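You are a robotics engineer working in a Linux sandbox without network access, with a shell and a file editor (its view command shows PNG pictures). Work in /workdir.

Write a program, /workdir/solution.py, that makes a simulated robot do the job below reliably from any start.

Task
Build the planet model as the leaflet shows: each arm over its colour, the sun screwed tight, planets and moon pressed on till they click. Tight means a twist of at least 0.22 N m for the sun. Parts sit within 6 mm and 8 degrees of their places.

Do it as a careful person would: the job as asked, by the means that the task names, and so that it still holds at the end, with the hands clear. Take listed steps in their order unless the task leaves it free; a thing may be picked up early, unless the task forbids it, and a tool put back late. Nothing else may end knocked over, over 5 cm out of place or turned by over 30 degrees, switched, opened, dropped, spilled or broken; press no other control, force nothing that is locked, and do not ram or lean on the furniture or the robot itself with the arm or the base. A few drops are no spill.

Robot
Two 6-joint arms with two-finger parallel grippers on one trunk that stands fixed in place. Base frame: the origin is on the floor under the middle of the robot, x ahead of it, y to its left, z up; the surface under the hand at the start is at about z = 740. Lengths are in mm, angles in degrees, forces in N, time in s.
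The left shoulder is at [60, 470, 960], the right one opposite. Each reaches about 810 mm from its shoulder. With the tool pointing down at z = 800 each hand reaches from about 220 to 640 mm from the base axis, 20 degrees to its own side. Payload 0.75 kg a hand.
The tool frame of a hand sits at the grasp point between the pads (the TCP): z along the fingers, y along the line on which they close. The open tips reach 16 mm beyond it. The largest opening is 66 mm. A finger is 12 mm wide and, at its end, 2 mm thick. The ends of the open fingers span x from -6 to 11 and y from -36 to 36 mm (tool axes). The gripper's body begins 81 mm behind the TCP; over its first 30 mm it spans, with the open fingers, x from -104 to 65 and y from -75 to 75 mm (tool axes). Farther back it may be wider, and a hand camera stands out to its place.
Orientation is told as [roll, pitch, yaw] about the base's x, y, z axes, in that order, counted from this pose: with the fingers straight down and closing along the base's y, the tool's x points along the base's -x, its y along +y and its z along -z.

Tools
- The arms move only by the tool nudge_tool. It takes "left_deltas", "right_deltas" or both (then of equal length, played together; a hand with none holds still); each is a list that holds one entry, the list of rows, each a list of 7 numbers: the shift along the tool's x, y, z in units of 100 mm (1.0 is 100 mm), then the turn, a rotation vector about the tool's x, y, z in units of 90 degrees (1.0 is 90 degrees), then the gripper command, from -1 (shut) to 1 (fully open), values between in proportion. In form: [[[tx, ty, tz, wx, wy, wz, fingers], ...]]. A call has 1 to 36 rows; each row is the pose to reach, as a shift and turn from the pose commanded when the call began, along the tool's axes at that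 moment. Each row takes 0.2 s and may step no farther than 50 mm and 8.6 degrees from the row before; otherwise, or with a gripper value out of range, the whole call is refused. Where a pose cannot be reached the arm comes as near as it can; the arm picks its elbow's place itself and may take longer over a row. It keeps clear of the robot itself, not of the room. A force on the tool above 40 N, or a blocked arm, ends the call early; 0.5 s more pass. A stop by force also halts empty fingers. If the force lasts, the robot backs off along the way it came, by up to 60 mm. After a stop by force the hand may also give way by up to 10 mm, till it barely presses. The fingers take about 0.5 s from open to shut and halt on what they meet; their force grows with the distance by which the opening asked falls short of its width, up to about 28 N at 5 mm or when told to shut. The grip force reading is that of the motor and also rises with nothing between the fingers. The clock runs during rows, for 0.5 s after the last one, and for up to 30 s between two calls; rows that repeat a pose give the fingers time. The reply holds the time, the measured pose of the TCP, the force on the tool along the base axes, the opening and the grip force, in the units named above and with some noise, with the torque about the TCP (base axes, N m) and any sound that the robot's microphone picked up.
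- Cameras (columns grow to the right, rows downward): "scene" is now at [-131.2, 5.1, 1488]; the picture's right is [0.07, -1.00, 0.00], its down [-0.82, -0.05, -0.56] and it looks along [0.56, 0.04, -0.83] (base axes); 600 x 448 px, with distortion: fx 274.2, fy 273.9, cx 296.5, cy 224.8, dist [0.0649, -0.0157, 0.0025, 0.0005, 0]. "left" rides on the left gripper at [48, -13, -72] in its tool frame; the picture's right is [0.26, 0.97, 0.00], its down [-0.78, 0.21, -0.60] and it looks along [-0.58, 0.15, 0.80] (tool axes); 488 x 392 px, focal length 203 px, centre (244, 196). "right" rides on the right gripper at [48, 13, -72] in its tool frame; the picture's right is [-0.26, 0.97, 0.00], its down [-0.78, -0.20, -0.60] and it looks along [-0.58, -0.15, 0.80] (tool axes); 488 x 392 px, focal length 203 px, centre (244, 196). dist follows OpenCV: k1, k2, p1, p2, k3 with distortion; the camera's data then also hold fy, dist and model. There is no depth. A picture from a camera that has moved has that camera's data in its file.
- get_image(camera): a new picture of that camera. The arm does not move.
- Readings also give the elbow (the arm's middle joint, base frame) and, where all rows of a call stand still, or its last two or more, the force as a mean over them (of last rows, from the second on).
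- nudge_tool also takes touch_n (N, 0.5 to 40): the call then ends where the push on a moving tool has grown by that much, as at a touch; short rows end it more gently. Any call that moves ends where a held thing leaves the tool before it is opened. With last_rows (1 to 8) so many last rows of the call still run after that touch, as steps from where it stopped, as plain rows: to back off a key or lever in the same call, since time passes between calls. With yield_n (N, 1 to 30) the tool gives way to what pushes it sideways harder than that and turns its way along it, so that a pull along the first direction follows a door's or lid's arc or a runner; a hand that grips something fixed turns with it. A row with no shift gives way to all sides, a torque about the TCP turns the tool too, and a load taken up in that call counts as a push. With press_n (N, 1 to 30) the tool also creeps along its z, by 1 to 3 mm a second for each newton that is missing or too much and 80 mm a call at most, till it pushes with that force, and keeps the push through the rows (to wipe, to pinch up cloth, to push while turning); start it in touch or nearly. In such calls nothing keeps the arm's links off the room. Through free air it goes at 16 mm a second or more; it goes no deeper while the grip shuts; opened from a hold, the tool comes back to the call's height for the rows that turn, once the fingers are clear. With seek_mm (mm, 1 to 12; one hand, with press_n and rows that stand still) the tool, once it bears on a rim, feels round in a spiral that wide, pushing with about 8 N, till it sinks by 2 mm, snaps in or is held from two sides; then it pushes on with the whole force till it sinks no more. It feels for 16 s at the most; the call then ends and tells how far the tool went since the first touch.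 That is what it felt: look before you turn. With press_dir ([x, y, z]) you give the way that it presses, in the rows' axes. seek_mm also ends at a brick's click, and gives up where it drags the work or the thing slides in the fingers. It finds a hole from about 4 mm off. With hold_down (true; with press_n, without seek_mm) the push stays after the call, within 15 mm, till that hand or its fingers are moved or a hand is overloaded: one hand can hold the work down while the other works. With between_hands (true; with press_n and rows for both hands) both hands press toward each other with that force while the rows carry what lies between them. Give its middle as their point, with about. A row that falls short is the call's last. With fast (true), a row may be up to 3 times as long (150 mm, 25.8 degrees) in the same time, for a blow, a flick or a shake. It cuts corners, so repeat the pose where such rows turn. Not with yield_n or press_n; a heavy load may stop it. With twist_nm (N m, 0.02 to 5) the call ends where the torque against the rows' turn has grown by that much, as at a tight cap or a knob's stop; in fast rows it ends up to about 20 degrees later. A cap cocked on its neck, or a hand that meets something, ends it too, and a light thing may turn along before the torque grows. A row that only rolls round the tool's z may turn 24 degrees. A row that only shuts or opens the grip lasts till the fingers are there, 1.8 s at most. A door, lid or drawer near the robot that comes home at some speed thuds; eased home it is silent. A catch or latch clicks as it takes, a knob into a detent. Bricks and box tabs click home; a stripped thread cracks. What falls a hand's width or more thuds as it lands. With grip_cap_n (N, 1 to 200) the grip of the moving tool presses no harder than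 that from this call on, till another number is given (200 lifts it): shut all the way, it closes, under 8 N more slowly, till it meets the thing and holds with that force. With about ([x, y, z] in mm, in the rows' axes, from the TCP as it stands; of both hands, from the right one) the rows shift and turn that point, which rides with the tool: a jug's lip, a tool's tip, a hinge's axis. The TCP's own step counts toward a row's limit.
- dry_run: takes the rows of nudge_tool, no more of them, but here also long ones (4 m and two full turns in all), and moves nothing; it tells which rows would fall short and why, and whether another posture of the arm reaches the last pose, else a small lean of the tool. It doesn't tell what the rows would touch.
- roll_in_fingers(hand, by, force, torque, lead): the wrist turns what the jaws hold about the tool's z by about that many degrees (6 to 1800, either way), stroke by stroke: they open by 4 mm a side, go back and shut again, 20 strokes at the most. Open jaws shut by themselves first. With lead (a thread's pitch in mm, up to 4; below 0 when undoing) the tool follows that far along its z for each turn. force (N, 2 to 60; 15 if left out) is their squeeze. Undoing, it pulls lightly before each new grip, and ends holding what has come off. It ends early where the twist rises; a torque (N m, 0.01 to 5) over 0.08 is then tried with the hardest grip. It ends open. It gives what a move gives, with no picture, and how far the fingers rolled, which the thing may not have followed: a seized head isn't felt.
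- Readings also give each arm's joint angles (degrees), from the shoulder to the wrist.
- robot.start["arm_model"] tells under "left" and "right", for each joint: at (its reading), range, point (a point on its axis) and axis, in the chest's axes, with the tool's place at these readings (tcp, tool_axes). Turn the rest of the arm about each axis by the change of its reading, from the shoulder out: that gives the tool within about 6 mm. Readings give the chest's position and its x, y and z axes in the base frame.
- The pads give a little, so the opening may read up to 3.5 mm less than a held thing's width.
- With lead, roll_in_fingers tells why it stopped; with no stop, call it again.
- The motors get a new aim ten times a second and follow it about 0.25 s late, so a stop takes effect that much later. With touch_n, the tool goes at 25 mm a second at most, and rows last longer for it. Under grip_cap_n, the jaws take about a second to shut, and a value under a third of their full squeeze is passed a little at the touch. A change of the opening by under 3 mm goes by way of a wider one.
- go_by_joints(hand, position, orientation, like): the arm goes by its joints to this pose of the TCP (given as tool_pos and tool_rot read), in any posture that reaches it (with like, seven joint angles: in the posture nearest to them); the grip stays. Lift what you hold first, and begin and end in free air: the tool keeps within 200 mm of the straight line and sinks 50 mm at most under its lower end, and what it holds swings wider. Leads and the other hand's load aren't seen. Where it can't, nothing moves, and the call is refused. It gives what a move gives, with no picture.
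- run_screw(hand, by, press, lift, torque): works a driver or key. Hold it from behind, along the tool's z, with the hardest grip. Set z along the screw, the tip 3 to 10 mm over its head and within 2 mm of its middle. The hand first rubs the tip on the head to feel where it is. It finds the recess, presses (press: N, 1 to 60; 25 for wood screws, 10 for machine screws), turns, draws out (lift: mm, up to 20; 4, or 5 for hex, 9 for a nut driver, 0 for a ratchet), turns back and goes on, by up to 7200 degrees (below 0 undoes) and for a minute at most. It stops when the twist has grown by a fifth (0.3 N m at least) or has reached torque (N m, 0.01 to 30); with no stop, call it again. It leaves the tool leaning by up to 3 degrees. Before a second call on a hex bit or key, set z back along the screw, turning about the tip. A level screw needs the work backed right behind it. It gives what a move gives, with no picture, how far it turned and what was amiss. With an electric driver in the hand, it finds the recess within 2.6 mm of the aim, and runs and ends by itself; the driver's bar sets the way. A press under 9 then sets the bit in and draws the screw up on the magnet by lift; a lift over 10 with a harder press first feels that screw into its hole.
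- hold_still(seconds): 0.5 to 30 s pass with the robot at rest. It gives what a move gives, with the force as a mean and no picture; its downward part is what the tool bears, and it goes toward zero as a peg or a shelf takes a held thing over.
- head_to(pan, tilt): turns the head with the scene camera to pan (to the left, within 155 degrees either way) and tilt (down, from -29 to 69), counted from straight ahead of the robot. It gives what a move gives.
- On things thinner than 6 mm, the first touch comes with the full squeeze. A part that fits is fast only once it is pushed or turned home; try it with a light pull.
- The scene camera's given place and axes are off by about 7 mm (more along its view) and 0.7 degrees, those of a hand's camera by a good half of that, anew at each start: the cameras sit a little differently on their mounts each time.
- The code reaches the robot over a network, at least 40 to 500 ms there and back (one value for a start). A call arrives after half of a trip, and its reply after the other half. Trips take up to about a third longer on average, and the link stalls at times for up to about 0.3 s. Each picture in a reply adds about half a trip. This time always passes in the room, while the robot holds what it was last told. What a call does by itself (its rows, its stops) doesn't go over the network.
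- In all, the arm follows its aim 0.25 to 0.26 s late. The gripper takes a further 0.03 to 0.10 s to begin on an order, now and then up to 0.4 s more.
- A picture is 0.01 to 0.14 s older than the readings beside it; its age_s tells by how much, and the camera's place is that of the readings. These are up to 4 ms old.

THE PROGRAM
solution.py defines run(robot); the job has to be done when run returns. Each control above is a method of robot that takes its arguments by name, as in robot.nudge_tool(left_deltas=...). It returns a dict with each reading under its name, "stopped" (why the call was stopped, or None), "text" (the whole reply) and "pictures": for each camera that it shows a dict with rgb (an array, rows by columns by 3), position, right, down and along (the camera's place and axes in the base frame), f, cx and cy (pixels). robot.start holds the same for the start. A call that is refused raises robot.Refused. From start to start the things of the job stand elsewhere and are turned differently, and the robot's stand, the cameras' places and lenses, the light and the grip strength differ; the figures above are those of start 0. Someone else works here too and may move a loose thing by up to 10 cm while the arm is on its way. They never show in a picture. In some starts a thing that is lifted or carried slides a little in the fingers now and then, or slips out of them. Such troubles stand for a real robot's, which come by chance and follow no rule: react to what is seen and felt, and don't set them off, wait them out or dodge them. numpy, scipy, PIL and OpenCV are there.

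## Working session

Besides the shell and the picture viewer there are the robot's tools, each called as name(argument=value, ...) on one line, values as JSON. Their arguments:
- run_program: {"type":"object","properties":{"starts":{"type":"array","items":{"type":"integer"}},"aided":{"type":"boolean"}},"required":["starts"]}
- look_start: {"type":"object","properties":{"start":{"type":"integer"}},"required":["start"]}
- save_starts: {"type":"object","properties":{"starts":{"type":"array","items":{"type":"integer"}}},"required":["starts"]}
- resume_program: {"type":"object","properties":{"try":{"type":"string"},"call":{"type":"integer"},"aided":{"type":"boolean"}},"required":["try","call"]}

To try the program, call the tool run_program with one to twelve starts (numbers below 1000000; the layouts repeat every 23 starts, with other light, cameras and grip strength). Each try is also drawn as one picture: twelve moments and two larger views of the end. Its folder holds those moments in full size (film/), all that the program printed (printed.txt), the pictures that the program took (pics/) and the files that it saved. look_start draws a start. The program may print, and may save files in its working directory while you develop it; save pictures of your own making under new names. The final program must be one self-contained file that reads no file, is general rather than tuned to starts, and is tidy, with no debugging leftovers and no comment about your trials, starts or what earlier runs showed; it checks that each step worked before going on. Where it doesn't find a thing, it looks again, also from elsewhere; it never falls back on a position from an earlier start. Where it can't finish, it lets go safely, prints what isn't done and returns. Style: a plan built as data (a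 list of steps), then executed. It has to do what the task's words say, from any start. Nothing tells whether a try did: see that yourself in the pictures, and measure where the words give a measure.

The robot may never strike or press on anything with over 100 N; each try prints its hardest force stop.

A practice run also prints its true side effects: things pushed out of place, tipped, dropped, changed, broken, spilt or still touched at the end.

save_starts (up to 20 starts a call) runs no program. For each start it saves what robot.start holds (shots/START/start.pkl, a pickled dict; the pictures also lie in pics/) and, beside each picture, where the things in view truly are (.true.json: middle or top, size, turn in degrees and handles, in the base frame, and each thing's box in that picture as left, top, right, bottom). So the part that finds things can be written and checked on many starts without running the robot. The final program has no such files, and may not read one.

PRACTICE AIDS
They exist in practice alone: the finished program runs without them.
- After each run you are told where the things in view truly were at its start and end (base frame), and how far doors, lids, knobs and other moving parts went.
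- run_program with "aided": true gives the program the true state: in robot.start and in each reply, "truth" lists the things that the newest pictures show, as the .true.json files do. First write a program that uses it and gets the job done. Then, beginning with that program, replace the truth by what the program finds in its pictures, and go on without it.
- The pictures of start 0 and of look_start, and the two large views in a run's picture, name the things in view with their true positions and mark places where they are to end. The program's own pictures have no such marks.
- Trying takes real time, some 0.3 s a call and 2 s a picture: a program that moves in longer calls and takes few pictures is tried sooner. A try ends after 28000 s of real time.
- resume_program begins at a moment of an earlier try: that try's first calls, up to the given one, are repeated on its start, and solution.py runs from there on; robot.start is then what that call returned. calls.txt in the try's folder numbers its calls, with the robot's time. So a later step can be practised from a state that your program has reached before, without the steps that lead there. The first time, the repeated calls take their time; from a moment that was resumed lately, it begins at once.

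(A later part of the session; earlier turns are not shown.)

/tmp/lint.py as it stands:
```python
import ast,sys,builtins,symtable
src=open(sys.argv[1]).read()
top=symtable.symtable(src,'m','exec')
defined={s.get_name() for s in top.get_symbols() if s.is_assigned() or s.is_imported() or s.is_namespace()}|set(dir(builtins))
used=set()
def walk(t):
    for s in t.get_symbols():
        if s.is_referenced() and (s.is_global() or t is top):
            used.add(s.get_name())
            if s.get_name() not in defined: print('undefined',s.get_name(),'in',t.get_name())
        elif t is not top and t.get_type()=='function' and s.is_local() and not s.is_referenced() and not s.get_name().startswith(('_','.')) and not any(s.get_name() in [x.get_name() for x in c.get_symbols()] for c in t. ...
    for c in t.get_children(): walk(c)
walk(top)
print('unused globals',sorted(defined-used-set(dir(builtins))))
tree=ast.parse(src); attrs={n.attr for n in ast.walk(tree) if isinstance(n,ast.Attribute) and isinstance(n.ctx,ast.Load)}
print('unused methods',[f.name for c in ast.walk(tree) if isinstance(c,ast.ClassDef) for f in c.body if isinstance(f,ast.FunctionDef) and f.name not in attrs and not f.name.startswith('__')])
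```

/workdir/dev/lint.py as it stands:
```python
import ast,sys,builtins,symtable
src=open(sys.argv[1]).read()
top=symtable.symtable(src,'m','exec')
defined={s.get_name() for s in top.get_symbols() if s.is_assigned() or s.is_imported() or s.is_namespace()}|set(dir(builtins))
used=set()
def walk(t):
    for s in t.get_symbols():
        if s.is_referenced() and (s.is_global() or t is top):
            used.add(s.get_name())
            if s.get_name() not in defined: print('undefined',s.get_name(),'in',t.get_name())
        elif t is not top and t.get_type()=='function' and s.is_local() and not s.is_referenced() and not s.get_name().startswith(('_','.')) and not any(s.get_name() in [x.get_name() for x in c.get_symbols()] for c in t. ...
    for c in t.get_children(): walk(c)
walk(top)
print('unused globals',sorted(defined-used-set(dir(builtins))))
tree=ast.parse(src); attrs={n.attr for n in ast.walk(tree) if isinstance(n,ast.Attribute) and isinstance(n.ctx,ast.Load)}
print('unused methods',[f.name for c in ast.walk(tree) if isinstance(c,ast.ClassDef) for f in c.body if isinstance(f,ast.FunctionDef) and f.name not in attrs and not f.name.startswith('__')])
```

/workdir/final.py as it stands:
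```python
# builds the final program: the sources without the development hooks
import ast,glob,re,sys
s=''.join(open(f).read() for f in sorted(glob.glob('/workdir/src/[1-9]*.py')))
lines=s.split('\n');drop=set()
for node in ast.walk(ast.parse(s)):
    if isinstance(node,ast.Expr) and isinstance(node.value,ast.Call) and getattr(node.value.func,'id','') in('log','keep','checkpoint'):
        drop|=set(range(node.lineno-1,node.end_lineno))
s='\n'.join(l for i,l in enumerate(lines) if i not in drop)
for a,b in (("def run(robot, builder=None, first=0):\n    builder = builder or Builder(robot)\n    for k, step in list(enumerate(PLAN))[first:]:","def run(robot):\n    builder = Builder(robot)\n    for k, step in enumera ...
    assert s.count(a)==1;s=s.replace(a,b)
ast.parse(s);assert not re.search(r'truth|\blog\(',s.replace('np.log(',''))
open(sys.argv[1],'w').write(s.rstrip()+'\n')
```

run_program(starts=[245,246,247,248,249,250])

```text
start 245: the program ran to its end; ended at 1294 s after 777 calls; force stops 0; side effects: none; picture: runs/043_start245/film.png
truly, at the start (base frame, mm): star dial middle [526.0, -58.0, 802.0], turned 99.0 degrees; yellow arm middle [513.0, 270.0, 799.0], turned 0.0 degrees; orange arm middle [498.0, 150.0, 791.0], turned 0.0 degrees; red arm middle [486.0, 230.0, 791.0], turned 0.0 degrees; blue arm middle [488.0, 110.0, 786.0], turned 0.0 degrees; green arm middle [406.0, 413.0, 772.0], turned 99.0 degrees; grey arm middle [495.0, 318.0, 774.0], turned -11.0 degrees; planet ring middle [520.0, -350.0, 757.0], turned -90.0 degrees; brass collar middle [685.0, 227.0, 747.0], turned 156.0 degrees; yellow planet middle [474.0, -271.0, 767.0], turned -141.0 degrees; orange planet middle [369.0, -165.0, 764.0], turned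 -5.0 degrees; red planet middle [631.0, -211.0, 752.0], turned 25.0 degrees; blue planet middle [405.0, -298.0, 760.0], turned 112.0 degrees; green planet middle [287.0, -369.0, 754.0], turned 22.0 degrees; grey planet middle [710.0, -329.0, 751.0], turned -63.0 degrees; sun middle [379.0, -435.0, 773.0], turned 166.0 degrees
truly, at the end (base frame, mm): star dial middle [356.0, -7.0, 802.0], turned 100.0 degrees; yellow arm middle [283.0, 19.0, 821.0], turned 160.0 degrees; orange arm middle [415.0, -29.0, 825.0], turned -20.0 degrees; red arm middle [317.0, -40.0, 837.0], turned -140.0 degrees; blue arm middle [397.0, 26.0, 844.0], turned 39.0 degrees; green arm middle [351.0, 23.0, 848.0], turned 99.0 degrees; grey arm middle [359.0, -30.0, 855.0], turned -81.0 degrees; planet ring middle [205.0, 46.0, 894.0], turned 14.0 degrees; brass collar middle [355.0, -7.0, 847.0], turned 134.0 degrees; yellow planet middle [205.0, 47.0, 888.0], turned -57.0 degrees; orange planet middle [478.0, -51.0, 888.0], turned -12.0 degrees; red planet middle [275.0, -76.0, 888.0], turned 47.0 degrees; blue planet middle [421.0, 46.0, 888.0], turned 75.0 degrees; white moon middle [442.0, 63.0, 888.0], turned -120.0 degrees; green planet middle [345.0, 58.0, 888.0], turned -29.0 degrees; grey planet middle [363.0, -57.0, 887.0], turned 155.0 degrees
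The planet model is built.

start 246: the program ran to its end; ended at 1923 s after 1032 calls; force stops 0; side effects: none; picture: runs/043_start246/film.png
truly, at the start (base frame, mm): star dial middle [562.0, 83.0, 802.0], turned 6.0 degrees; yellow arm middle [527.0, 417.0, 799.0], turned 1.0 degrees; orange arm middle [514.0, 297.0, 791.0], turned 1.0 degrees; red arm middle [500.0, 377.0, 791.0], turned 1.0 degrees; blue arm middle [333.0, 171.0, 780.0], turned 112.0 degrees; green arm middle [349.0, 304.0, 772.0], turned -163.0 degrees; grey arm middle [357.0, 456.0, 768.0], turned 50.0 degrees; planet ring middle [527.0, -196.0, 757.0], turned -93.0 degrees; brass collar middle [415.0, 535.0, 747.0], turned -156.0 degrees; yellow planet middle [370.0, -153.0, 761.0], turned 108.0 degrees; orange planet middle [455.0, -255.0, 770.0], turned 152.0 degrees; red planet middle [407.0, 15.0, 752.0], turned -68.0 degrees; blue planet middle [663.0, -276.0, 750.0], turned 70.0 degrees; white moon middle [458.0, -405.0, 750.0], turned 125.0 degrees; green planet middle [629.0, -70.0, 754.0], turned -118.0 degrees; sun middle [632.0, -130.0, 779.0], turned 167.0 degrees
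truly, at the end (base frame, mm): star dial middle [316.0, 7.0, 802.0], turned 7.0 degrees; yellow arm middle [346.0, 79.0, 821.0], turned 67.0 degrees; orange arm middle [291.0, -50.0, 825.0], turned -113.0 degrees; red arm middle [285.0, 48.0, 837.0], turned 127.0 degrees; blue arm middle [347.0, -36.0, 844.0], turned -54.0 degrees; green arm middle [346.0, 10.0, 848.0], turned 5.0 degrees; grey arm middle [293.0, 5.0, 855.0], turned -174.0 degrees; planet ring middle [378.0, 154.0, 894.0], turned 12.0 degrees; brass collar middle [316.0, 7.0, 847.0], turned 148.0 degrees; yellow planet middle [378.0, 154.0, 888.0], turned 7.0 degrees; orange planet middle [265.0, -112.0, 888.0], turned 158.0 degrees; red planet middle [252.0, 92.0, 888.0], turned -93.0 degrees; blue planet middle [365.0, -61.0, 888.0], turned 67.0 degrees; white moon middle [381.0, -83.0, 888.0], turned -140.0 degrees; green planet middle [381.0, 14.0, 888.0], turned -1.0 degrees; grey planet middle [266.0, 3.0, 887.0], turned -173.0 degrees
The planet model is built.

start 247: the program ran to its end; ended at 1698 s after 844 calls; force stops 0; side effects: none; picture: runs/043_start247/film.png
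truly, at the start (base frame, mm): star dial middle [456.0, 30.0, 802.0], turned 112.0 degrees; yellow arm middle [513.0, 370.0, 799.0], turned 0.0 degrees; orange arm middle [498.0, 250.0, 791.0], turned 0.0 degrees; red arm middle [645.0, 178.0, 785.0], turned 79.0 degrees; blue arm middle [488.0, 210.0, 786.0], turned 0.0 degrees; green arm middle [384.0, 506.0, 772.0], turned 171.0 degrees; grey arm middle [388.0, 350.0, 768.0], turned -88.0 degrees; planet ring middle [520.0, -250.0, 757.0], turned -90.0 degrees; brass collar middle [745.0, 293.0, 747.0], turned -176.0 degrees; yellow planet middle [617.0, -365.0, 767.0], turned -81.0 degrees; orange planet middle [648.0, 42.0, 764.0], turned 23.0 degrees; red planet middle [309.0, -295.0, 752.0], turned 73.0 degrees; blue planet middle [441.0, -143.0, 760.0], turned -175.0 degrees; green planet middle [327.0, -377.0, 754.0], turned 3.0 degrees; grey planet middle [291.0, -186.0, 751.0], turned 164.0 degrees; sun middle [541.0, -153.0, 779.0], turned 55.0 degrees
truly, at the end (base frame, mm): star dial middle [357.0, -13.0, 802.0], turned 111.0 degrees; yellow arm middle [281.0, -1.0, 821.0], turned 171.0 degrees; orange arm middle [419.0, -22.0, 825.0], turned -9.0 degrees; red arm middle [326.0, -52.0, 837.0], turned -129.0 degrees; blue arm middle [391.0, 28.0, 844.0], turned 50.0 degrees; green arm middle [347.0, 16.0, 848.0], turned 110.0 degrees; grey arm middle [365.0, -34.0, 855.0], turned -70.0 degrees; planet ring middle [199.0, 11.0, 894.0], turned -61.0 degrees; brass collar middle [357.0, -13.0, 847.0], turned -142.0 degrees; yellow planet middle [199.0, 11.0, 888.0], turned 13.0 degrees; orange planet middle [486.0, -32.0, 888.0], turned -2.0 degrees; red planet middle [291.0, -95.0, 888.0], turned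 108.0 degrees; blue planet middle [411.0, 52.0, 888.0], turned 145.0 degrees; white moon middle [428.0, 73.0, 888.0], turned 101.0 degrees; green planet middle [335.0, 49.0, 888.0], turned -22.0 degrees; grey planet middle [374.0, -60.0, 887.0], turned -161.0 degrees
The planet model is built.

start 248: the program ran to its end; ended at 1667 s after 917 calls; force stops 0; side effects: none; picture: runs/043_start248/film.png
truly, at the start (base frame, mm): star dial middle [628.0, 72.0, 802.0], turned -83.0 degrees; yellow arm middle [563.0, 420.0, 799.0], turned 0.0 degrees; orange arm middle [548.0, 300.0, 791.0], turned 0.0 degrees; red arm middle [536.0, 380.0, 791.0], turned 0.0 degrees; blue arm middle [416.0, 201.0, 780.0], turned -88.0 degrees; green arm middle [347.0, 392.0, 772.0], turned -93.0 degrees; grey arm middle [508.0, 340.0, 774.0], turned 0.0 degrees; planet ring middle [570.0, -200.0, 757.0], turned -90.0 degrees; brass collar middle [581.0, 341.0, 753.0], turned 16.0 degrees; yellow planet middle [565.0, -352.0, 755.0], turned -162.0 degrees; orange planet middle [396.0, -60.0, 764.0], turned -94.0 degrees; red planet middle [451.0, -48.0, 752.0], turned 93.0 degrees; blue planet middle [371.0, -177.0, 749.0], turned 51.0 degrees; white moon middle [593.0, -127.0, 756.0], turned 128.0 degrees; green planet middle [442.0, -363.0, 754.0], turned -111.0 degrees; sun middle [479.0, -289.0, 779.0], turned 58.0 degrees
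truly, at the end (base frame, mm): star dial middle [342.0, 0.0, 802.0], turned -84.0 degrees; yellow arm middle [413.0, -31.0, 821.0], turned -23.0 degrees; orange arm middle [284.0, 25.0, 825.0], turned 157.0 degrees; red arm middle [382.0, 30.0, 837.0], turned 37.0 degrees; blue arm middle [299.0, -31.0, 844.0], turned -144.0 degrees; green arm middle [345.0, -30.0, 848.0], turned -85.0 degrees; grey arm middle [340.0, 22.0, 855.0], turned 95.0 degrees; planet ring middle [488.0, -64.0, 894.0], turned -92.0 degrees; brass collar middle [342.0, 0.0, 847.0], turned -66.0 degrees; yellow planet middle [488.0, -64.0, 888.0], turned -126.0 degrees; orange planet middle [222.0, 52.0, 888.0], turned -20.0 degrees; red planet middle [427.0, 63.0, 888.0], turned 52.0 degrees; blue planet middle [274.0, -49.0, 888.0], turned 126.0 degrees; white moon middle [252.0, -65.0, 888.0], turned -166.0 degrees; green planet middle [348.0, -66.0, 888.0], turned -30.0 degrees; grey planet middle [338.0, 50.0, 887.0], turned -136.0 degrees
The planet model is built.

start 249: the program ran to its end; ended at 1724 s after 865 calls; force stops 0; side effects: none; picture: runs/043_start249/film.png
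truly, at the start (base frame, mm): star dial middle [522.0, 33.0, 802.0], turned -91.0 degrees; yellow arm middle [513.0, 370.0, 799.0], turned 0.0 degrees; orange arm middle [330.0, 278.0, 785.0], turned 77.0 degrees; red arm middle [486.0, 330.0, 791.0], turned 0.0 degrees; blue arm middle [488.0, 210.0, 786.0], turned 0.0 degrees; green arm middle [390.0, 442.0, 772.0], turned -130.0 degrees; grey arm middle [298.0, 98.0, 768.0], turned -4.0 degrees; planet ring middle [520.0, -250.0, 757.0], turned -90.0 degrees; brass collar middle [662.0, 84.0, 747.0], turned -21.0 degrees; yellow planet middle [458.0, -401.0, 761.0], turned -95.0 degrees; orange planet middle [522.0, -136.0, 770.0], turned 116.0 degrees; red planet middle [586.0, -316.0, 758.0], turned -137.0 degrees; blue planet middle [335.0, -294.0, 754.0], turned -12.0 degrees; white moon middle [508.0, -444.0, 750.0], turned 164.0 degrees; green planet middle [575.0, -118.0, 754.0], turned 155.0 degrees; grey planet middle [625.0, -418.0, 751.0], turned -28.0 degrees
truly, at the end (base frame, mm): star dial middle [326.0, 0.0, 802.0], turned -91.0 degrees; yellow arm middle [392.0, -40.0, 821.0], turned -31.0 degrees; orange arm middle [272.0, 32.0, 825.0], turned 149.0 degrees; red arm middle [370.0, 25.0, 837.0], turned 29.0 degrees; blue arm middle [279.0, -25.0, 844.0], turned -152.0 degrees; green arm middle [325.0, -30.0, 848.0], turned -92.0 degrees; grey arm middle [327.0, 23.0, 855.0], turned 88.0 degrees; planet ring middle [462.0, -82.0, 894.0], turned -106.0 degrees; brass collar middle [326.0, 0.0, 847.0], turned 5.0 degrees; yellow planet middle [463.0, -82.0, 888.0], turned -112.0 degrees; orange planet middle [215.0, 67.0, 888.0], turned 113.0 degrees; red planet middle [419.0, 51.0, 888.0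], turned -19.0 degrees; blue planet middle [252.0, -40.0, 888.0], turned 0.0 degrees; white moon middle [228.0, -53.0, 888.0], turned -79.0 degrees; green planet middle [324.0, -66.0, 888.0], turned -164.0 degrees; grey planet middle [329.0, 50.0, 887.0], turned 15.0 degrees
The planet model is built.

start 250: the program ran to its end; ended at 1595 s after 867 calls; force stops 0; side effects: none; picture: runs/043_start250/film.png
truly, at the start (base frame, mm): star dial middle [574.0, 4.0, 802.0], turned 11.0 degrees; yellow arm middle [513.0, 370.0, 799.0], turned 0.0 degrees; orange arm middle [498.0, 250.0, 791.0], turned 0.0 degrees; red arm middle [371.0, 283.0, 785.0], turned -67.0 degrees; blue arm middle [488.0, 210.0, 786.0], turned 0.0 degrees; green arm middle [466.0, 410.0, 778.0], turned 0.0 degrees; grey arm middle [408.0, 128.0, 768.0], turned -82.0 degrees; planet ring middle [520.0, -250.0, 757.0], turned -90.0 degrees; brass collar middle [565.0, 291.0, 753.0], turned 170.0 degrees; yellow planet middle [621.0, -332.0, 767.0], turned -99.0 degrees; orange planet middle [564.0, -148.0, 770.0], turned -10.0 degrees; red planet middle [398.0, 9.0, 752.0], turned -7.0 degrees; blue planet middle [299.0, -148.0, 754.0], turned 128.0 degrees; white moon middle [419.0, -72.0, 750.0], turned -154.0 degrees; green planet middle [488.0, -417.0, 754.0], turned 168.0 degrees; grey planet middle [482.0, -359.0, 757.0], turned -8.0 degrees
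truly, at the end (base frame, mm): star dial middle [342.0, -5.0, 802.0], turned 10.0 degrees; yellow arm middle [368.0, 68.0, 821.0], turned 70.0 degrees; orange arm middle [320.0, -64.0, 825.0], turned -110.0 degrees; red arm middle [309.0, 34.0, 837.0], turned 130.0 degrees; blue arm middle [376.0, -46.0, 844.0], turned -51.0 degrees; green arm middle [372.0, 0.0, 848.0], turned 9.0 degrees; grey arm middle [320.0, -8.0, 855.0], turned -171.0 degrees; planet ring middle [396.0, 145.0, 894.0], turned -167.0 degrees; brass collar middle [341.0, -4.0, 847.0], turned 104.0 degrees; yellow planet middle [396.0, 146.0, 888.0], turned 30.0 degrees; orange planet middle [297.0, -127.0, 888.0], turned 60.0 degrees; red planet middle [274.0, 77.0, 888.0], turned 1.0 degrees; blue planet middle [395.0, -70.0, 888.0], turned 166.0 degrees; white moon middle [412.0, -91.0, 888.0], turned -176.0 degrees; green planet middle [407.0, 6.0, 888.0], turned -107.0 degrees; grey planet middle [292.0, -12.0, 887.0], turned -59.0 degrees
The planet model is built.
```

```bash
cd /workdir && for s in 245 246 247 248 249 250; do echo "== $s"; grep -E "FORCED|hung|combed|mixed up|TROUBLE|missed" -A0 runs/043_start$s/log.txt | cut -c1-200; done; grep -E "hung" -A4 runs/043_start245/log.txt | cut -c1-220
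```

```text
== 245
 181 FORCED {'hang': {'orange arm', 'green arm'}, 'doubt': {'brass collar'}}
--
 527   hung orange arm 59.5
--
 725   hung green arm 23.5
--
 903   combed [-2.7 -2.5  0.4] [-3.2  5.4  3.5] 14.2
--
1602   mixed up grey planet 11.4
== 246
 212 FORCED {'hang': {'orange arm', 'green arm'}, 'doubt': {'brass collar'}}
--
 725   hung orange arm 59.5
--
 762   combed [ 0.9  2.4 -1. ] [ 0.8 -2.3 15.1] 14.9
--
1018   hung green arm 23.5
--
1218   combed [ 0.7 -0.2 -1.1] [-3.1  7.5  2.4] 14.7
--
2209   mixed up grey planet 11.3
== 247
 217 FORCED {'hang': {'green arm', 'orange arm'}, 'doubt': {'brass collar'}}
--
 614   hung orange arm 59.5
--
 976   hung green arm 23.5
--
1248   combed [-3.1 -3.   0.7] [-2.   8.2  3.2] 14.9
--
2066   mixed up grey planet 11.3
== 248
 207 FORCED {'hang': {'orange arm', 'green arm'}, 'doubt': {'brass collar'}}
--
 503 missed orange planet 
--
 696   hung orange arm 59.5
--
 941   hung green arm 23.5
--
1155   combed [-2.2  1.5 -0.3] [-2.8  2.9  1.1] 14.6
--
1930   mixed up grey planet 11.1
== 249
 219 FORCED {'hang': {'orange arm', 'green arm'}, 'doubt': {'brass collar'}}
--
 666   hung orange arm 59.5
--
 929   hung green arm 23.5
--
1214   combed [-4.6 -0.8  0.7] [-0.4  3.7  3.6] 14.6
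--
2140   mixed up grey planet 11.2
== 250
 215 FORCED {'hang': {'yellow arm', 'blue arm'}, 'doubt': {'grey arm'}}
--
 436   mixed up grey planet 11.0
--
 769   hung yellow arm 71.5
--
1005   hung blue arm 35.5
--
1200   combed [-1.9  1.6 -1.1] [-1.9  3.2  6. ] 14.9
 527   hung orange arm 59.5
 530   opened 42.8 [6. 6.] [6. 6.]
 534   after [-0.  -0.   0.7] [-0.   0.   0.1] 0.65 
 534 CHECKPOINT step 4 call 183
 534 plan red arm left 3.0 [-33.  36.  96.  -0.  48. -62.] [-59.  53.  54.  -0.  74.  53.] lean 0
--
 725   hung green arm 23.5
 728   opened 42.9 [6. 6.] [6. 6.]
 733   after [-0.   0.  -0.1] [-0.   0.  -0.2] 0.68 
 733 CHECKPOINT step 7 call 267
 733 plan grey arm left 6.0 [-22.  33. 103.   8.  39. -47.] [-59.  43.  64.   1.  65.  -8.] lean 8
```

```bash
cd /workdir && grep -E "hung orange" -A14 runs/043_start246/log.txt | grep -v "   dip\|twist\|lower\|stroke" | cut -c1-220; for s in 245 246 247 248 249 250; do echo "== $s"; grep -E "opened" runs/043_start$s/log.txt | awk '{printf "%s ", $3}'; echo; grep "after" runs/043_start$s/log.txt | awk '{printf "%s ", $NF}'; echo; done
```

```text
 725   hung orange arm 59.5
 729   opened 43.1 [6. 6.] [6. 6.]
 734   after [-0.2  0.1 -3.5] [-0.  -0.  -1.4] 0.13 
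 762   combed [ 0.9  2.4 -1. ] [ 0.8 -2.3 15.1] 14.9
== 245
43.1 42.8 43.3 43.3 42.9 42.7 41.5 36.2 66.0 40.2 33.4 35.0 35.3 33.2 41.2 60.3 60.0 37.5 66.0 
0.66 0.65 0.62 0.64 0.68 0.66 0.77 0.8 0.78 0.71 0.57 0.72 0.76 0.8 0.59 0.76 0.84 0.71 0 0.56 0 0.67 0.76 0.69 0 0.71 0.46 
== 246
42.9 37.0 43.1 43.1 36.9 42.9 43.2 43.6 43.3 42.8 36.6 66.0 66.0 40.3 40.2 40.5 33.3 35.3 35.2 33.2 32.5 41.3 41.0 60.4 60.2 37.1 66.0 
0.64 0.13 0.6 0.66 0.66 0.66 0.63 0.62 0.67 0.79 0.74 0.3 0.47 0.57 0.52 0.84 0.55 0.7 0.68 0 0.72 0 0.5 0.45 0.56 0.64 0.67 0 0.58 
== 247
43.2 42.9 43.2 43.1 43.2 43.3 42.9 42.9 41.5 36.8 66.0 40.3 33.3 35.5 33.4 41.5 60.4 60.2 60.3 37.2 66.0 
0.52 0.64 0.63 0.6 0.73 0.57 0.79 0.78 0.79 0.72 0.49 0.73 0.7 0.8 0.6 0.59 0.89 0 0.71 0.68 0.5 0.67 0 0.57 0 0.71 0 0.8 
== 248
60.0 37.5 43.1 43.0 42.9 43.1 42.9 42.9 41.6 36.5 66.0 40.0 33.1 35.1 33.3 41.0 41.3 60.4 60.5 60.3 37.3 66.0 
0.6 0.57 0.62 0.66 0.63 0.57 0.61 0.58 0.83 0.63 0.51 0.57 0.43 0.79 0.44 0.73 0.68 0.67 0.88 0 0.63 0.58 0 0.56 0.36 0.62 0.54 0.55 
== 249
42.7 43.4 43.2 43.2 43.1 43.0 42.9 41.6 36.6 66.0 40.3 40.3 33.2 35.2 33.4 41.1 60.6 60.4 37.1 66.0 
0.59 0.73 0.65 0.6 0.6 0.64 0.58 0.75 0.84 0.58 0.59 0.62 0.52 0.8 0.66 0.73 0.84 0 0.72 0.56 0 0.66 0.57 0.6 0.5 0.34 0.7 
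== 250
41.2 36.9 43.0 33.0 22.2 33.0 42.8 42.8 42.9 42.9 43.0 42.6 37.0 42.5 66.0 40.2 35.0 33.3 41.2 60.5 60.5 37.3 66.0 
0.66 0.63 0.71 0.59 0.66 0.52 0.56 0.66 0.76 0.72 0.4 0.5 0.51 0.85 0.59 0.55 0.66 0 0.7 0 0.58 0 0.66 0.68 0 0.66 0 0.69 0.62 
```

```bash
cd /workdir && python3 final.py /workdir/solution.py && python3 dev/lint.py solution.py; wc solution.py; sed -n 1,360p solution.py
```

```text
unused local low in dip
unused local push in sink
unused local y in box
unused local z in box
unused local radius in prism
unused local low in prism
unused local high in prism
unused local x in prism
unused local kin in likeness
unused local normals in refit
unused local here in refit
unused local points in best_views
unused local evidence in best_matches
unused local yaw in footprint
unused local tilts in ball_turns
unused local height in holds
unused local hold in holds
unused local part in best_target
unused local swings in vantages
unused local rolls in vantages
unused local room in vantages
unused local toward in vantages
unused local turns in vantages
unused local views in identify
unused local area in identify
unused local known in identify
unused local grid in trim_clutter
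unused local self in reach_down
unused local self in check_hold
unused local room in let_go
unused local away in slanting
unused local lean in slanting
unused local onward in set_aside
unused local self in in_the_way
unused local room in slide_dial
unused local arm in lambda
unused local self in in_place
unused globals ['_', 'run']
unused methods []
  2210  13600 106830 solution.py
"""Builds the planet model from its parts, in the order of the leaflet.

Both arms calibrate themselves on the star dial, survey the table and slide the
dial to where they reach it from above.  Every part is then looked at, picked
up, brought to its place, felt home and checked.  Lengths are in mm.
"""
import re
from copy import copy
from dataclasses import dataclass, replace
from functools import cached_property
from itertools import islice, product

import cv2
import numpy as np
from scipy.optimize import least_squares
from scipy.spatial import ConvexHull, KDTree
from scipy.spatial.distance import cdist
from scipy.spatial.transform import Rotation

rad, deg, norm = np.radians, np.degrees, np.linalg.norm
EX, EY, EZ = np.eye(3)


class Trouble(Exception):
    """A step did not go as it should."""


# ----------------------------------------------------------------- geometry

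def rot_y(a):
    c, s = np.cos(a), np.sin(a)
    return np.array([[c, 0, s], [0, 1, 0], [-s, 0, c]])


def rot_z(a):
    c, s = np.cos(a), np.sin(a)
    return np.array([[c, -s, 0], [s, c, 0], [0, 0, 1]])


def turn(vector):
    """Rotation matrix of a rotation vector."""
    return cv2.Rodrigues(np.asarray(vector, float))[0]


def turn_vector(matrix):
    return Rotation.from_matrix(matrix).as_rotvec()


def unit(v):
    return v / np.maximum(norm(v, axis=-1, keepdims=True), 1e-9)


def bearing(v):
    return np.arctan2(v[1], v[0])


def wrap(a):
    return (a + np.pi) % (2 * np.pi) - np.pi


def aligning(a, b):
    """The shortest rotation that takes the direction a to b."""
    axis = np.cross(a, b)
    return turn(unit(axis) * np.arctan2(norm(axis), np.dot(a, b)))


class Pose:
    """A rigid placement: position p and rotation R."""

    def __init__(self, p=(0, 0, 0), R=np.eye(3)):
        self.p, self.R = np.array(p, float), R

    def __matmul__(self, other):
        return Pose(self.p + self.R @ other.p, self.R @ other.R)

    def __call__(self, points):
        return np.asarray(points, float) @ self.R.T + self.p

    def __add__(self, shift):
        return Pose(self.p + shift, self.R)

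    def __sub__(self, shift):
        return Pose(self.p - shift, self.R)

    def carry(self, balls):
        """Places balls given as rows of x, y, z and radius."""
        balls = np.array(balls, float)
        return np.c_[self(balls[:, :3]), balls[:, 3]]

    def inverse(self):
        return Pose(-self.R.T @ self.p, self.R.T)

    @property
    def yaw(self):
        return bearing(self.R[:, 0])

    @property
    def tilt(self):
        return np.arccos(np.clip(self.R[2, 2], -1, 1))


FINGERS_DOWN = np.diag([-1., 1, -1])


def leaning(azimuth, lean):
    """Tool rotation with a level closing line; the fingers point toward azimuth by lean."""
    return rot_z(azimuth) @ rot_y(-lean) @ FINGERS_DOWN


# --------------------------------------------------------------- kinematics
# Joints: waist, shoulder, elbow, forearm roll, wrist pitch, tool roll.

SHOULDER = {'left': (60, 470, 960), 'right': (60, -470, 960)}
UPPER_ARM, FOREARM, HAND = np.array([60., 0, 300]), 300., 199.7
WRIST_REACH, WRIST_LIMIT = 592., 600.
JOINT_LOW, JOINT_HIGH = rad([[-120, -80, 20, -158, 6, -165], [120, 69.2, 165, 158, 121, 165]])
COMMAND_RANGE = rad([[-174, -103, 14, -174, -104, -174], [174, 69.9, 177, 174, 125.5, 174]])
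JOINT_SCALE = np.array([550., 550, 420, 200, 200, 130])      # mm of motion for a radian
STIFFNESS = deg([2.7, 4.6, 5.6, .82, 1.8, .18])              # N m for a radian


class Linkage:
    """The kinematics of an arm whose shoulder has the pose base."""

    def __init__(self, base):
        self.base = base

    def chain(self, q):
        """Tool pose, and a point and the axis of every joint."""
        waist = self.base.R @ rot_z(q[0])
        upper = waist @ rot_y(q[1])
        fore = upper @ rot_y(q[2])
        rolled = fore @ rot_z(q[3])
        pitched = rolled @ rot_y(q[4])
        elbow = self.base.p + upper @ UPPER_ARM
        wrist = elbow + fore[:, 2] * FOREARM
        tool = Pose(wrist + pitched[:, 2] * HAND, pitched @ rot_z(q[5]))
        return (tool, [self.base.p] * 2 + [elbow] + [wrist] * 3,
                [waist[:, 2], waist[:, 1], waist[:, 1], fore[:, 2], rolled[:, 1], pitched[:, 2]])

    def forward(self, q):
        return self.chain(q)[0]

    def jacobian(self, q):
        """Metres and radians of the tool for each radian of a joint."""
        tool, points, axes = self.chain(q)
        return np.vstack([np.cross(axes, tool.p - points).T / 1000, np.transpose(axes)])

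    def inverse(self, tool):
        tool = self.base.inverse() @ tool
        w = tool.p - tool.R[:, 2] * HAND
        upper, offset = norm(UPPER_ARM), np.arctan2(UPPER_ARM[0], UPPER_ARM[2])
        bend = np.arccos(np.clip((w @ w - upper ** 2 - FOREARM ** 2) / (2 * upper * FOREARM), -1, 1))
        shoulder = (np.arctan2(norm(w[:2]), w[2]) - offset
                    - np.arctan2(FOREARM * np.sin(bend), upper + FOREARM * np.cos(bend)))
        m = (rot_z(bearing(w)) @ rot_y(shoulder + bend + offset)).T @ tool.R
        return np.array([bearing(w), shoulder, bend + offset, np.arctan2(m[1, 2], m[0, 2]),
                         np.arccos(np.clip(m[2, 2], -1, 1)), np.arctan2(m[2, 1], -m[2, 0])])

    def stretch(self, tool):
        return norm(tool.p - tool.R[:, 2] * HAND - self.base.p)

    def reach(self, tool, easily=False):
        """The joints for a tool pose, or None if it lies outside the arm's range."""
        if self.stretch(tool) > (WRIST_REACH if easily else WRIST_LIMIT):
            return None
        q = self.inverse(tool)
        return q if np.all(q > JOINT_LOW) and np.all(q < JOINT_HIGH) and q[4] > easily * rad(14) else None


# ------------------------------------------------------------------ one arm

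FULL_OPENING = 66.
EASING = (15, 10.5, 6.8, 3.8, 1.8, .6, 0)       # the heights through which a dip comes down


def read_tool(reply, side):
    turned = Rotation.from_euler('xyz', reply[side + '_tool_rot'], degrees=True).as_matrix()
    return Pose(reply[side + '_tool_pos'], turned @ FINGERS_DOWN)


def read_camera(picture):
    axes = np.array([picture['right'], picture['down'], picture['along']], float).T
    return Pose(picture['position'], Rotation.from_matrix(axes).as_matrix())


class Arm(Linkage):
    """Moves one arm in true joint angles, making up for offsets, sag and friction."""

    SETTLED = rad([.03, .04, .05, .07, .07, .25])

    def __init__(self, robot, side):
        super().__init__(Pose(SHOULDER[side]))
        self.nominal = Linkage(self.base)
        self.robot, self.side, self.reply = robot, side, robot.start
        tool = read_tool(robot.start, side)
        self.given_mount = tool.inverse() @ read_camera(robot.start['pictures'][side])
        self.mount = self.given_mount
        self.offset = np.zeros(6)
        self.command = self.nominal.inverse(tool)
        self.slope = np.zeros(6)            # the joints' change for each mm of the last dip
        self.opening = FULL_OPENING
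        self.lost = False
        self.snapped = False                # whether the last sound was of something snapping on
        self.load = self.held = None        # the part in the fingers and its pose in the tool's frame
        self.woods, self.last_view = [], None

    @property
    def q(self):
        return self.nominal.inverse(read_tool(self.reply, self.side)) + self.offset

    @property
    def tool(self):
        return self.forward(self.q)

    @property
    def width(self):
        return self.reply[self.side + '_gripper_width']

    @property
    def fingers(self):
        return float(2 * self.opening / FULL_OPENING - 1)

    @property
    def force(self):
        return np.array(self.reply[self.side + '_ft_force'])

    @property
    def twist(self):
        """The torque with which the tool turns things clockwise, seen from above."""
        return self.reply[self.side + '_torque'][2]

    def lead(self, q):
        """How far the joints' commands must lead them when they move down and up their scales."""
        tool, points, _ = self.chain(q)
        lever = norm((.55 * points[3] + .45 * tool.p - self.base.p)[:2]) / 100
        return rad([[-.17, .06 - .37 * lever, -.4, -.15, -.4, -.25], [.12, 1.3 - .16 * lever, .55, .35, .15, .2]])

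    def play(self, rows, command):
        """Plays rows that end at a command; after an early end the command is no longer known."""
        reply = self.robot.nudge_tool(**{self.side + '_deltas': [[[*map(float, row), self.fingers] for row in rows]]})
        self.reply, self.command = reply, command
        for word in re.findall('snap|pop', reply.get('heard') or ''):
            self.snapped = word == 'snap'
        if reply['stopped'] or 'out of reach' in reply['text']:
            self.lost = True
            self.command = self.bearing_down(0)
            raise Trouble(f'the {self.side} arm stopped early ({reply["stopped"] or "out of reach"})')

    def resume(self):
        """Makes the commanded pose known again, by swaying all joints to and fro in free air."""
        middle, self.lost = self.q, False
        for k in range(1, 5):
            goal = middle + (-1) ** k * rad(4)
            self.follow([goal], hold=1)
            self.command = self.command + (self.q - goal) / k

    def send(self, commands, hold=0, step=46.):
        """Plays commanded joint vectors, split into rows of a permitted size."""
        rows, last = [], self.command
        for command in commands:
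            command = np.clip(command, *COMMAND_RANGE)
            for n in range(1, 200):
                qs = np.linspace(last, command, n + 1)
                poses = [self.nominal.forward(q) for q in qs]
                if all(norm(a.p - b.p) < step and np.trace(a.R.T @ b.R) > 1 + 2 * np.cos(rad(8.4))
                       for a, b in zip(poses, poses[1:])):
                    break
            rows += list(zip(qs[1:], poses[1:]))
            last = command
        rows += [(last, self.nominal.forward(last))] * hold
        while rows:
            origin, deltas = self.nominal.forward(self.command).inverse(), []
            while rows and len(deltas) < 36:
                move = origin @ rows[0][1]
                if deltas and np.trace(move.R) < -.9:
                    break
                deltas.append([*move.p / 100, *deg(turn_vector(move.R)) / 90])
                last = rows.pop(0)[0]
            self.play(deltas, last)

    def follow(self, qs, force=None, **options):
        """Goes through true joint vectors; force is what the tool is to put on its surroundings."""
        at, commands = self.q, []
        command = np.clip(self.command, *(at - self.offset + self.lead(at)))
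        for q in qs:
            moves = abs(q - at) > self.SETTLED
            command = np.where(moves, q - self.offset + np.where(q > at, *self.lead(q)[::-1]), command)
            at = np.where(moves, q, at)
            commands.append(command + self.give(q, force))
        self.send(commands, **options)

    def give(self, q, force):
        """How far the joints' commands must lead for the tool to push with a force."""
        return 0 if force is None else self.jacobian(q)[:3].T @ force / STIFFNESS

    def glide(self, goal, pace=12., **options):
        """Goes to a tool pose along a straight line, by pace mm a row."""
        start = self.tool
        spin = turn_vector(goal.R @ start.R.T)
        shares = np.linspace(0, 1, 2 + int(max(norm(goal.p - start.p), 150 * norm(spin)) / pace))[1:]
        self.follow([np.clip(self.inverse(Pose(start.p + (goal.p - start.p) * s, turn(spin * s) @ start.R)),
                             JOINT_LOW - .05, JOINT_HIGH + .02) for s in shares], **options)

    def dip(self, goal):
        """Comes straight down to a pose from a little above it; returns by how much it missed.

        Every joint runs one way from the start, so that its friction is the same each time.
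        """
        q = self.inverse(goal)
        shifts, above = self.jacobian(q)[:3], self.inverse(goal + EZ * EASING[0]) - q
        for joint, angle, others in ((0, min(rad(.6), q[4] / 40), [3]), (2, rad(.8) * np.sign(above[2]), [1, 4])):
            above[joint] += angle
            above[others] -= np.linalg.lstsq(shifts[:, others], shifts[:, joint] * angle, rcond=None)[0]
        low = q - self.offset + np.where(above < 0, *self.lead(q)[::-1])
        top = q + above - self.offset + np.where(above < 0, *self.lead(q))
        self.slope = above / EASING[0]
        self.send([top, top] + [low + self.slope * height for height in EASING[1:]], hold=1)
        return self.tool.p - goal.p

    def sink(self, depth, push=0.):
        """Carries the last dip on by some depth, then pushes down harder by some force."""
        steps = [self.command - self.slope * d for d in np.linspace(0, depth, 2 + int(abs(depth) / 1.2))[1:]]
        self.send(steps + [steps[-1] + self.give(self.q, -EZ * push * s) for s in (.5, 1) if push], hold=1)

    def lower(self, height, push):
        """Carries the last dip on till the tool is down at a height or bears harder by some force."""
        idle, snapped = self.force[2], self.snapped
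        for _ in range(int((self.tool.p[2] - height + 8) / 2.5)):
            self.sink(np.clip(self.tool.p[2] - height + .5, 1.2, 2.5))
            if self.tool.p[2] < height + .3 or self.force[2] - idle > push or self.snapped > snapped:
                break

    def bearing_down(self, push):
        """The command that leaves the arm where it is, pushing down on what it touches."""
        give, (down, up) = self.give(self.q, -EZ * push), self.lead(self.q)
        return self.q - self.offset + give + (up + down) / 2 + np.tanh(give / rad(.1)) * (up - down) / 2

    def roll_to(self, angle):
        """Turns the last joint alone, keeping whatever push the command holds."""
        turns = np.linspace(0, angle - self.offset[5] - self.command[5], 2 + int(abs(angle - self.q[5]) / rad(18)))
        rows = [[0, 0, 0, 0, 0, deg(a) / 90] for a in turns[1:]]
        self.play(rows + rows[-1:], self.command + np.eye(6)[5] * turns[-1])

    def relax(self):
        """Takes away whatever push the command still holds."""
        self.send([self.bearing_down(0)])

    def grip(self, opening):
        self.opening = np.clip(opening, 0, FULL_OPENING)
        self.send([], hold=2)

    def view(self):
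        picture = self.robot.get_image(camera=self.side)['pictures'][self.side]
        self.last_view = View(picture, self)
        return self.last_view


# ----------------------------------------------------------------- pictures
```

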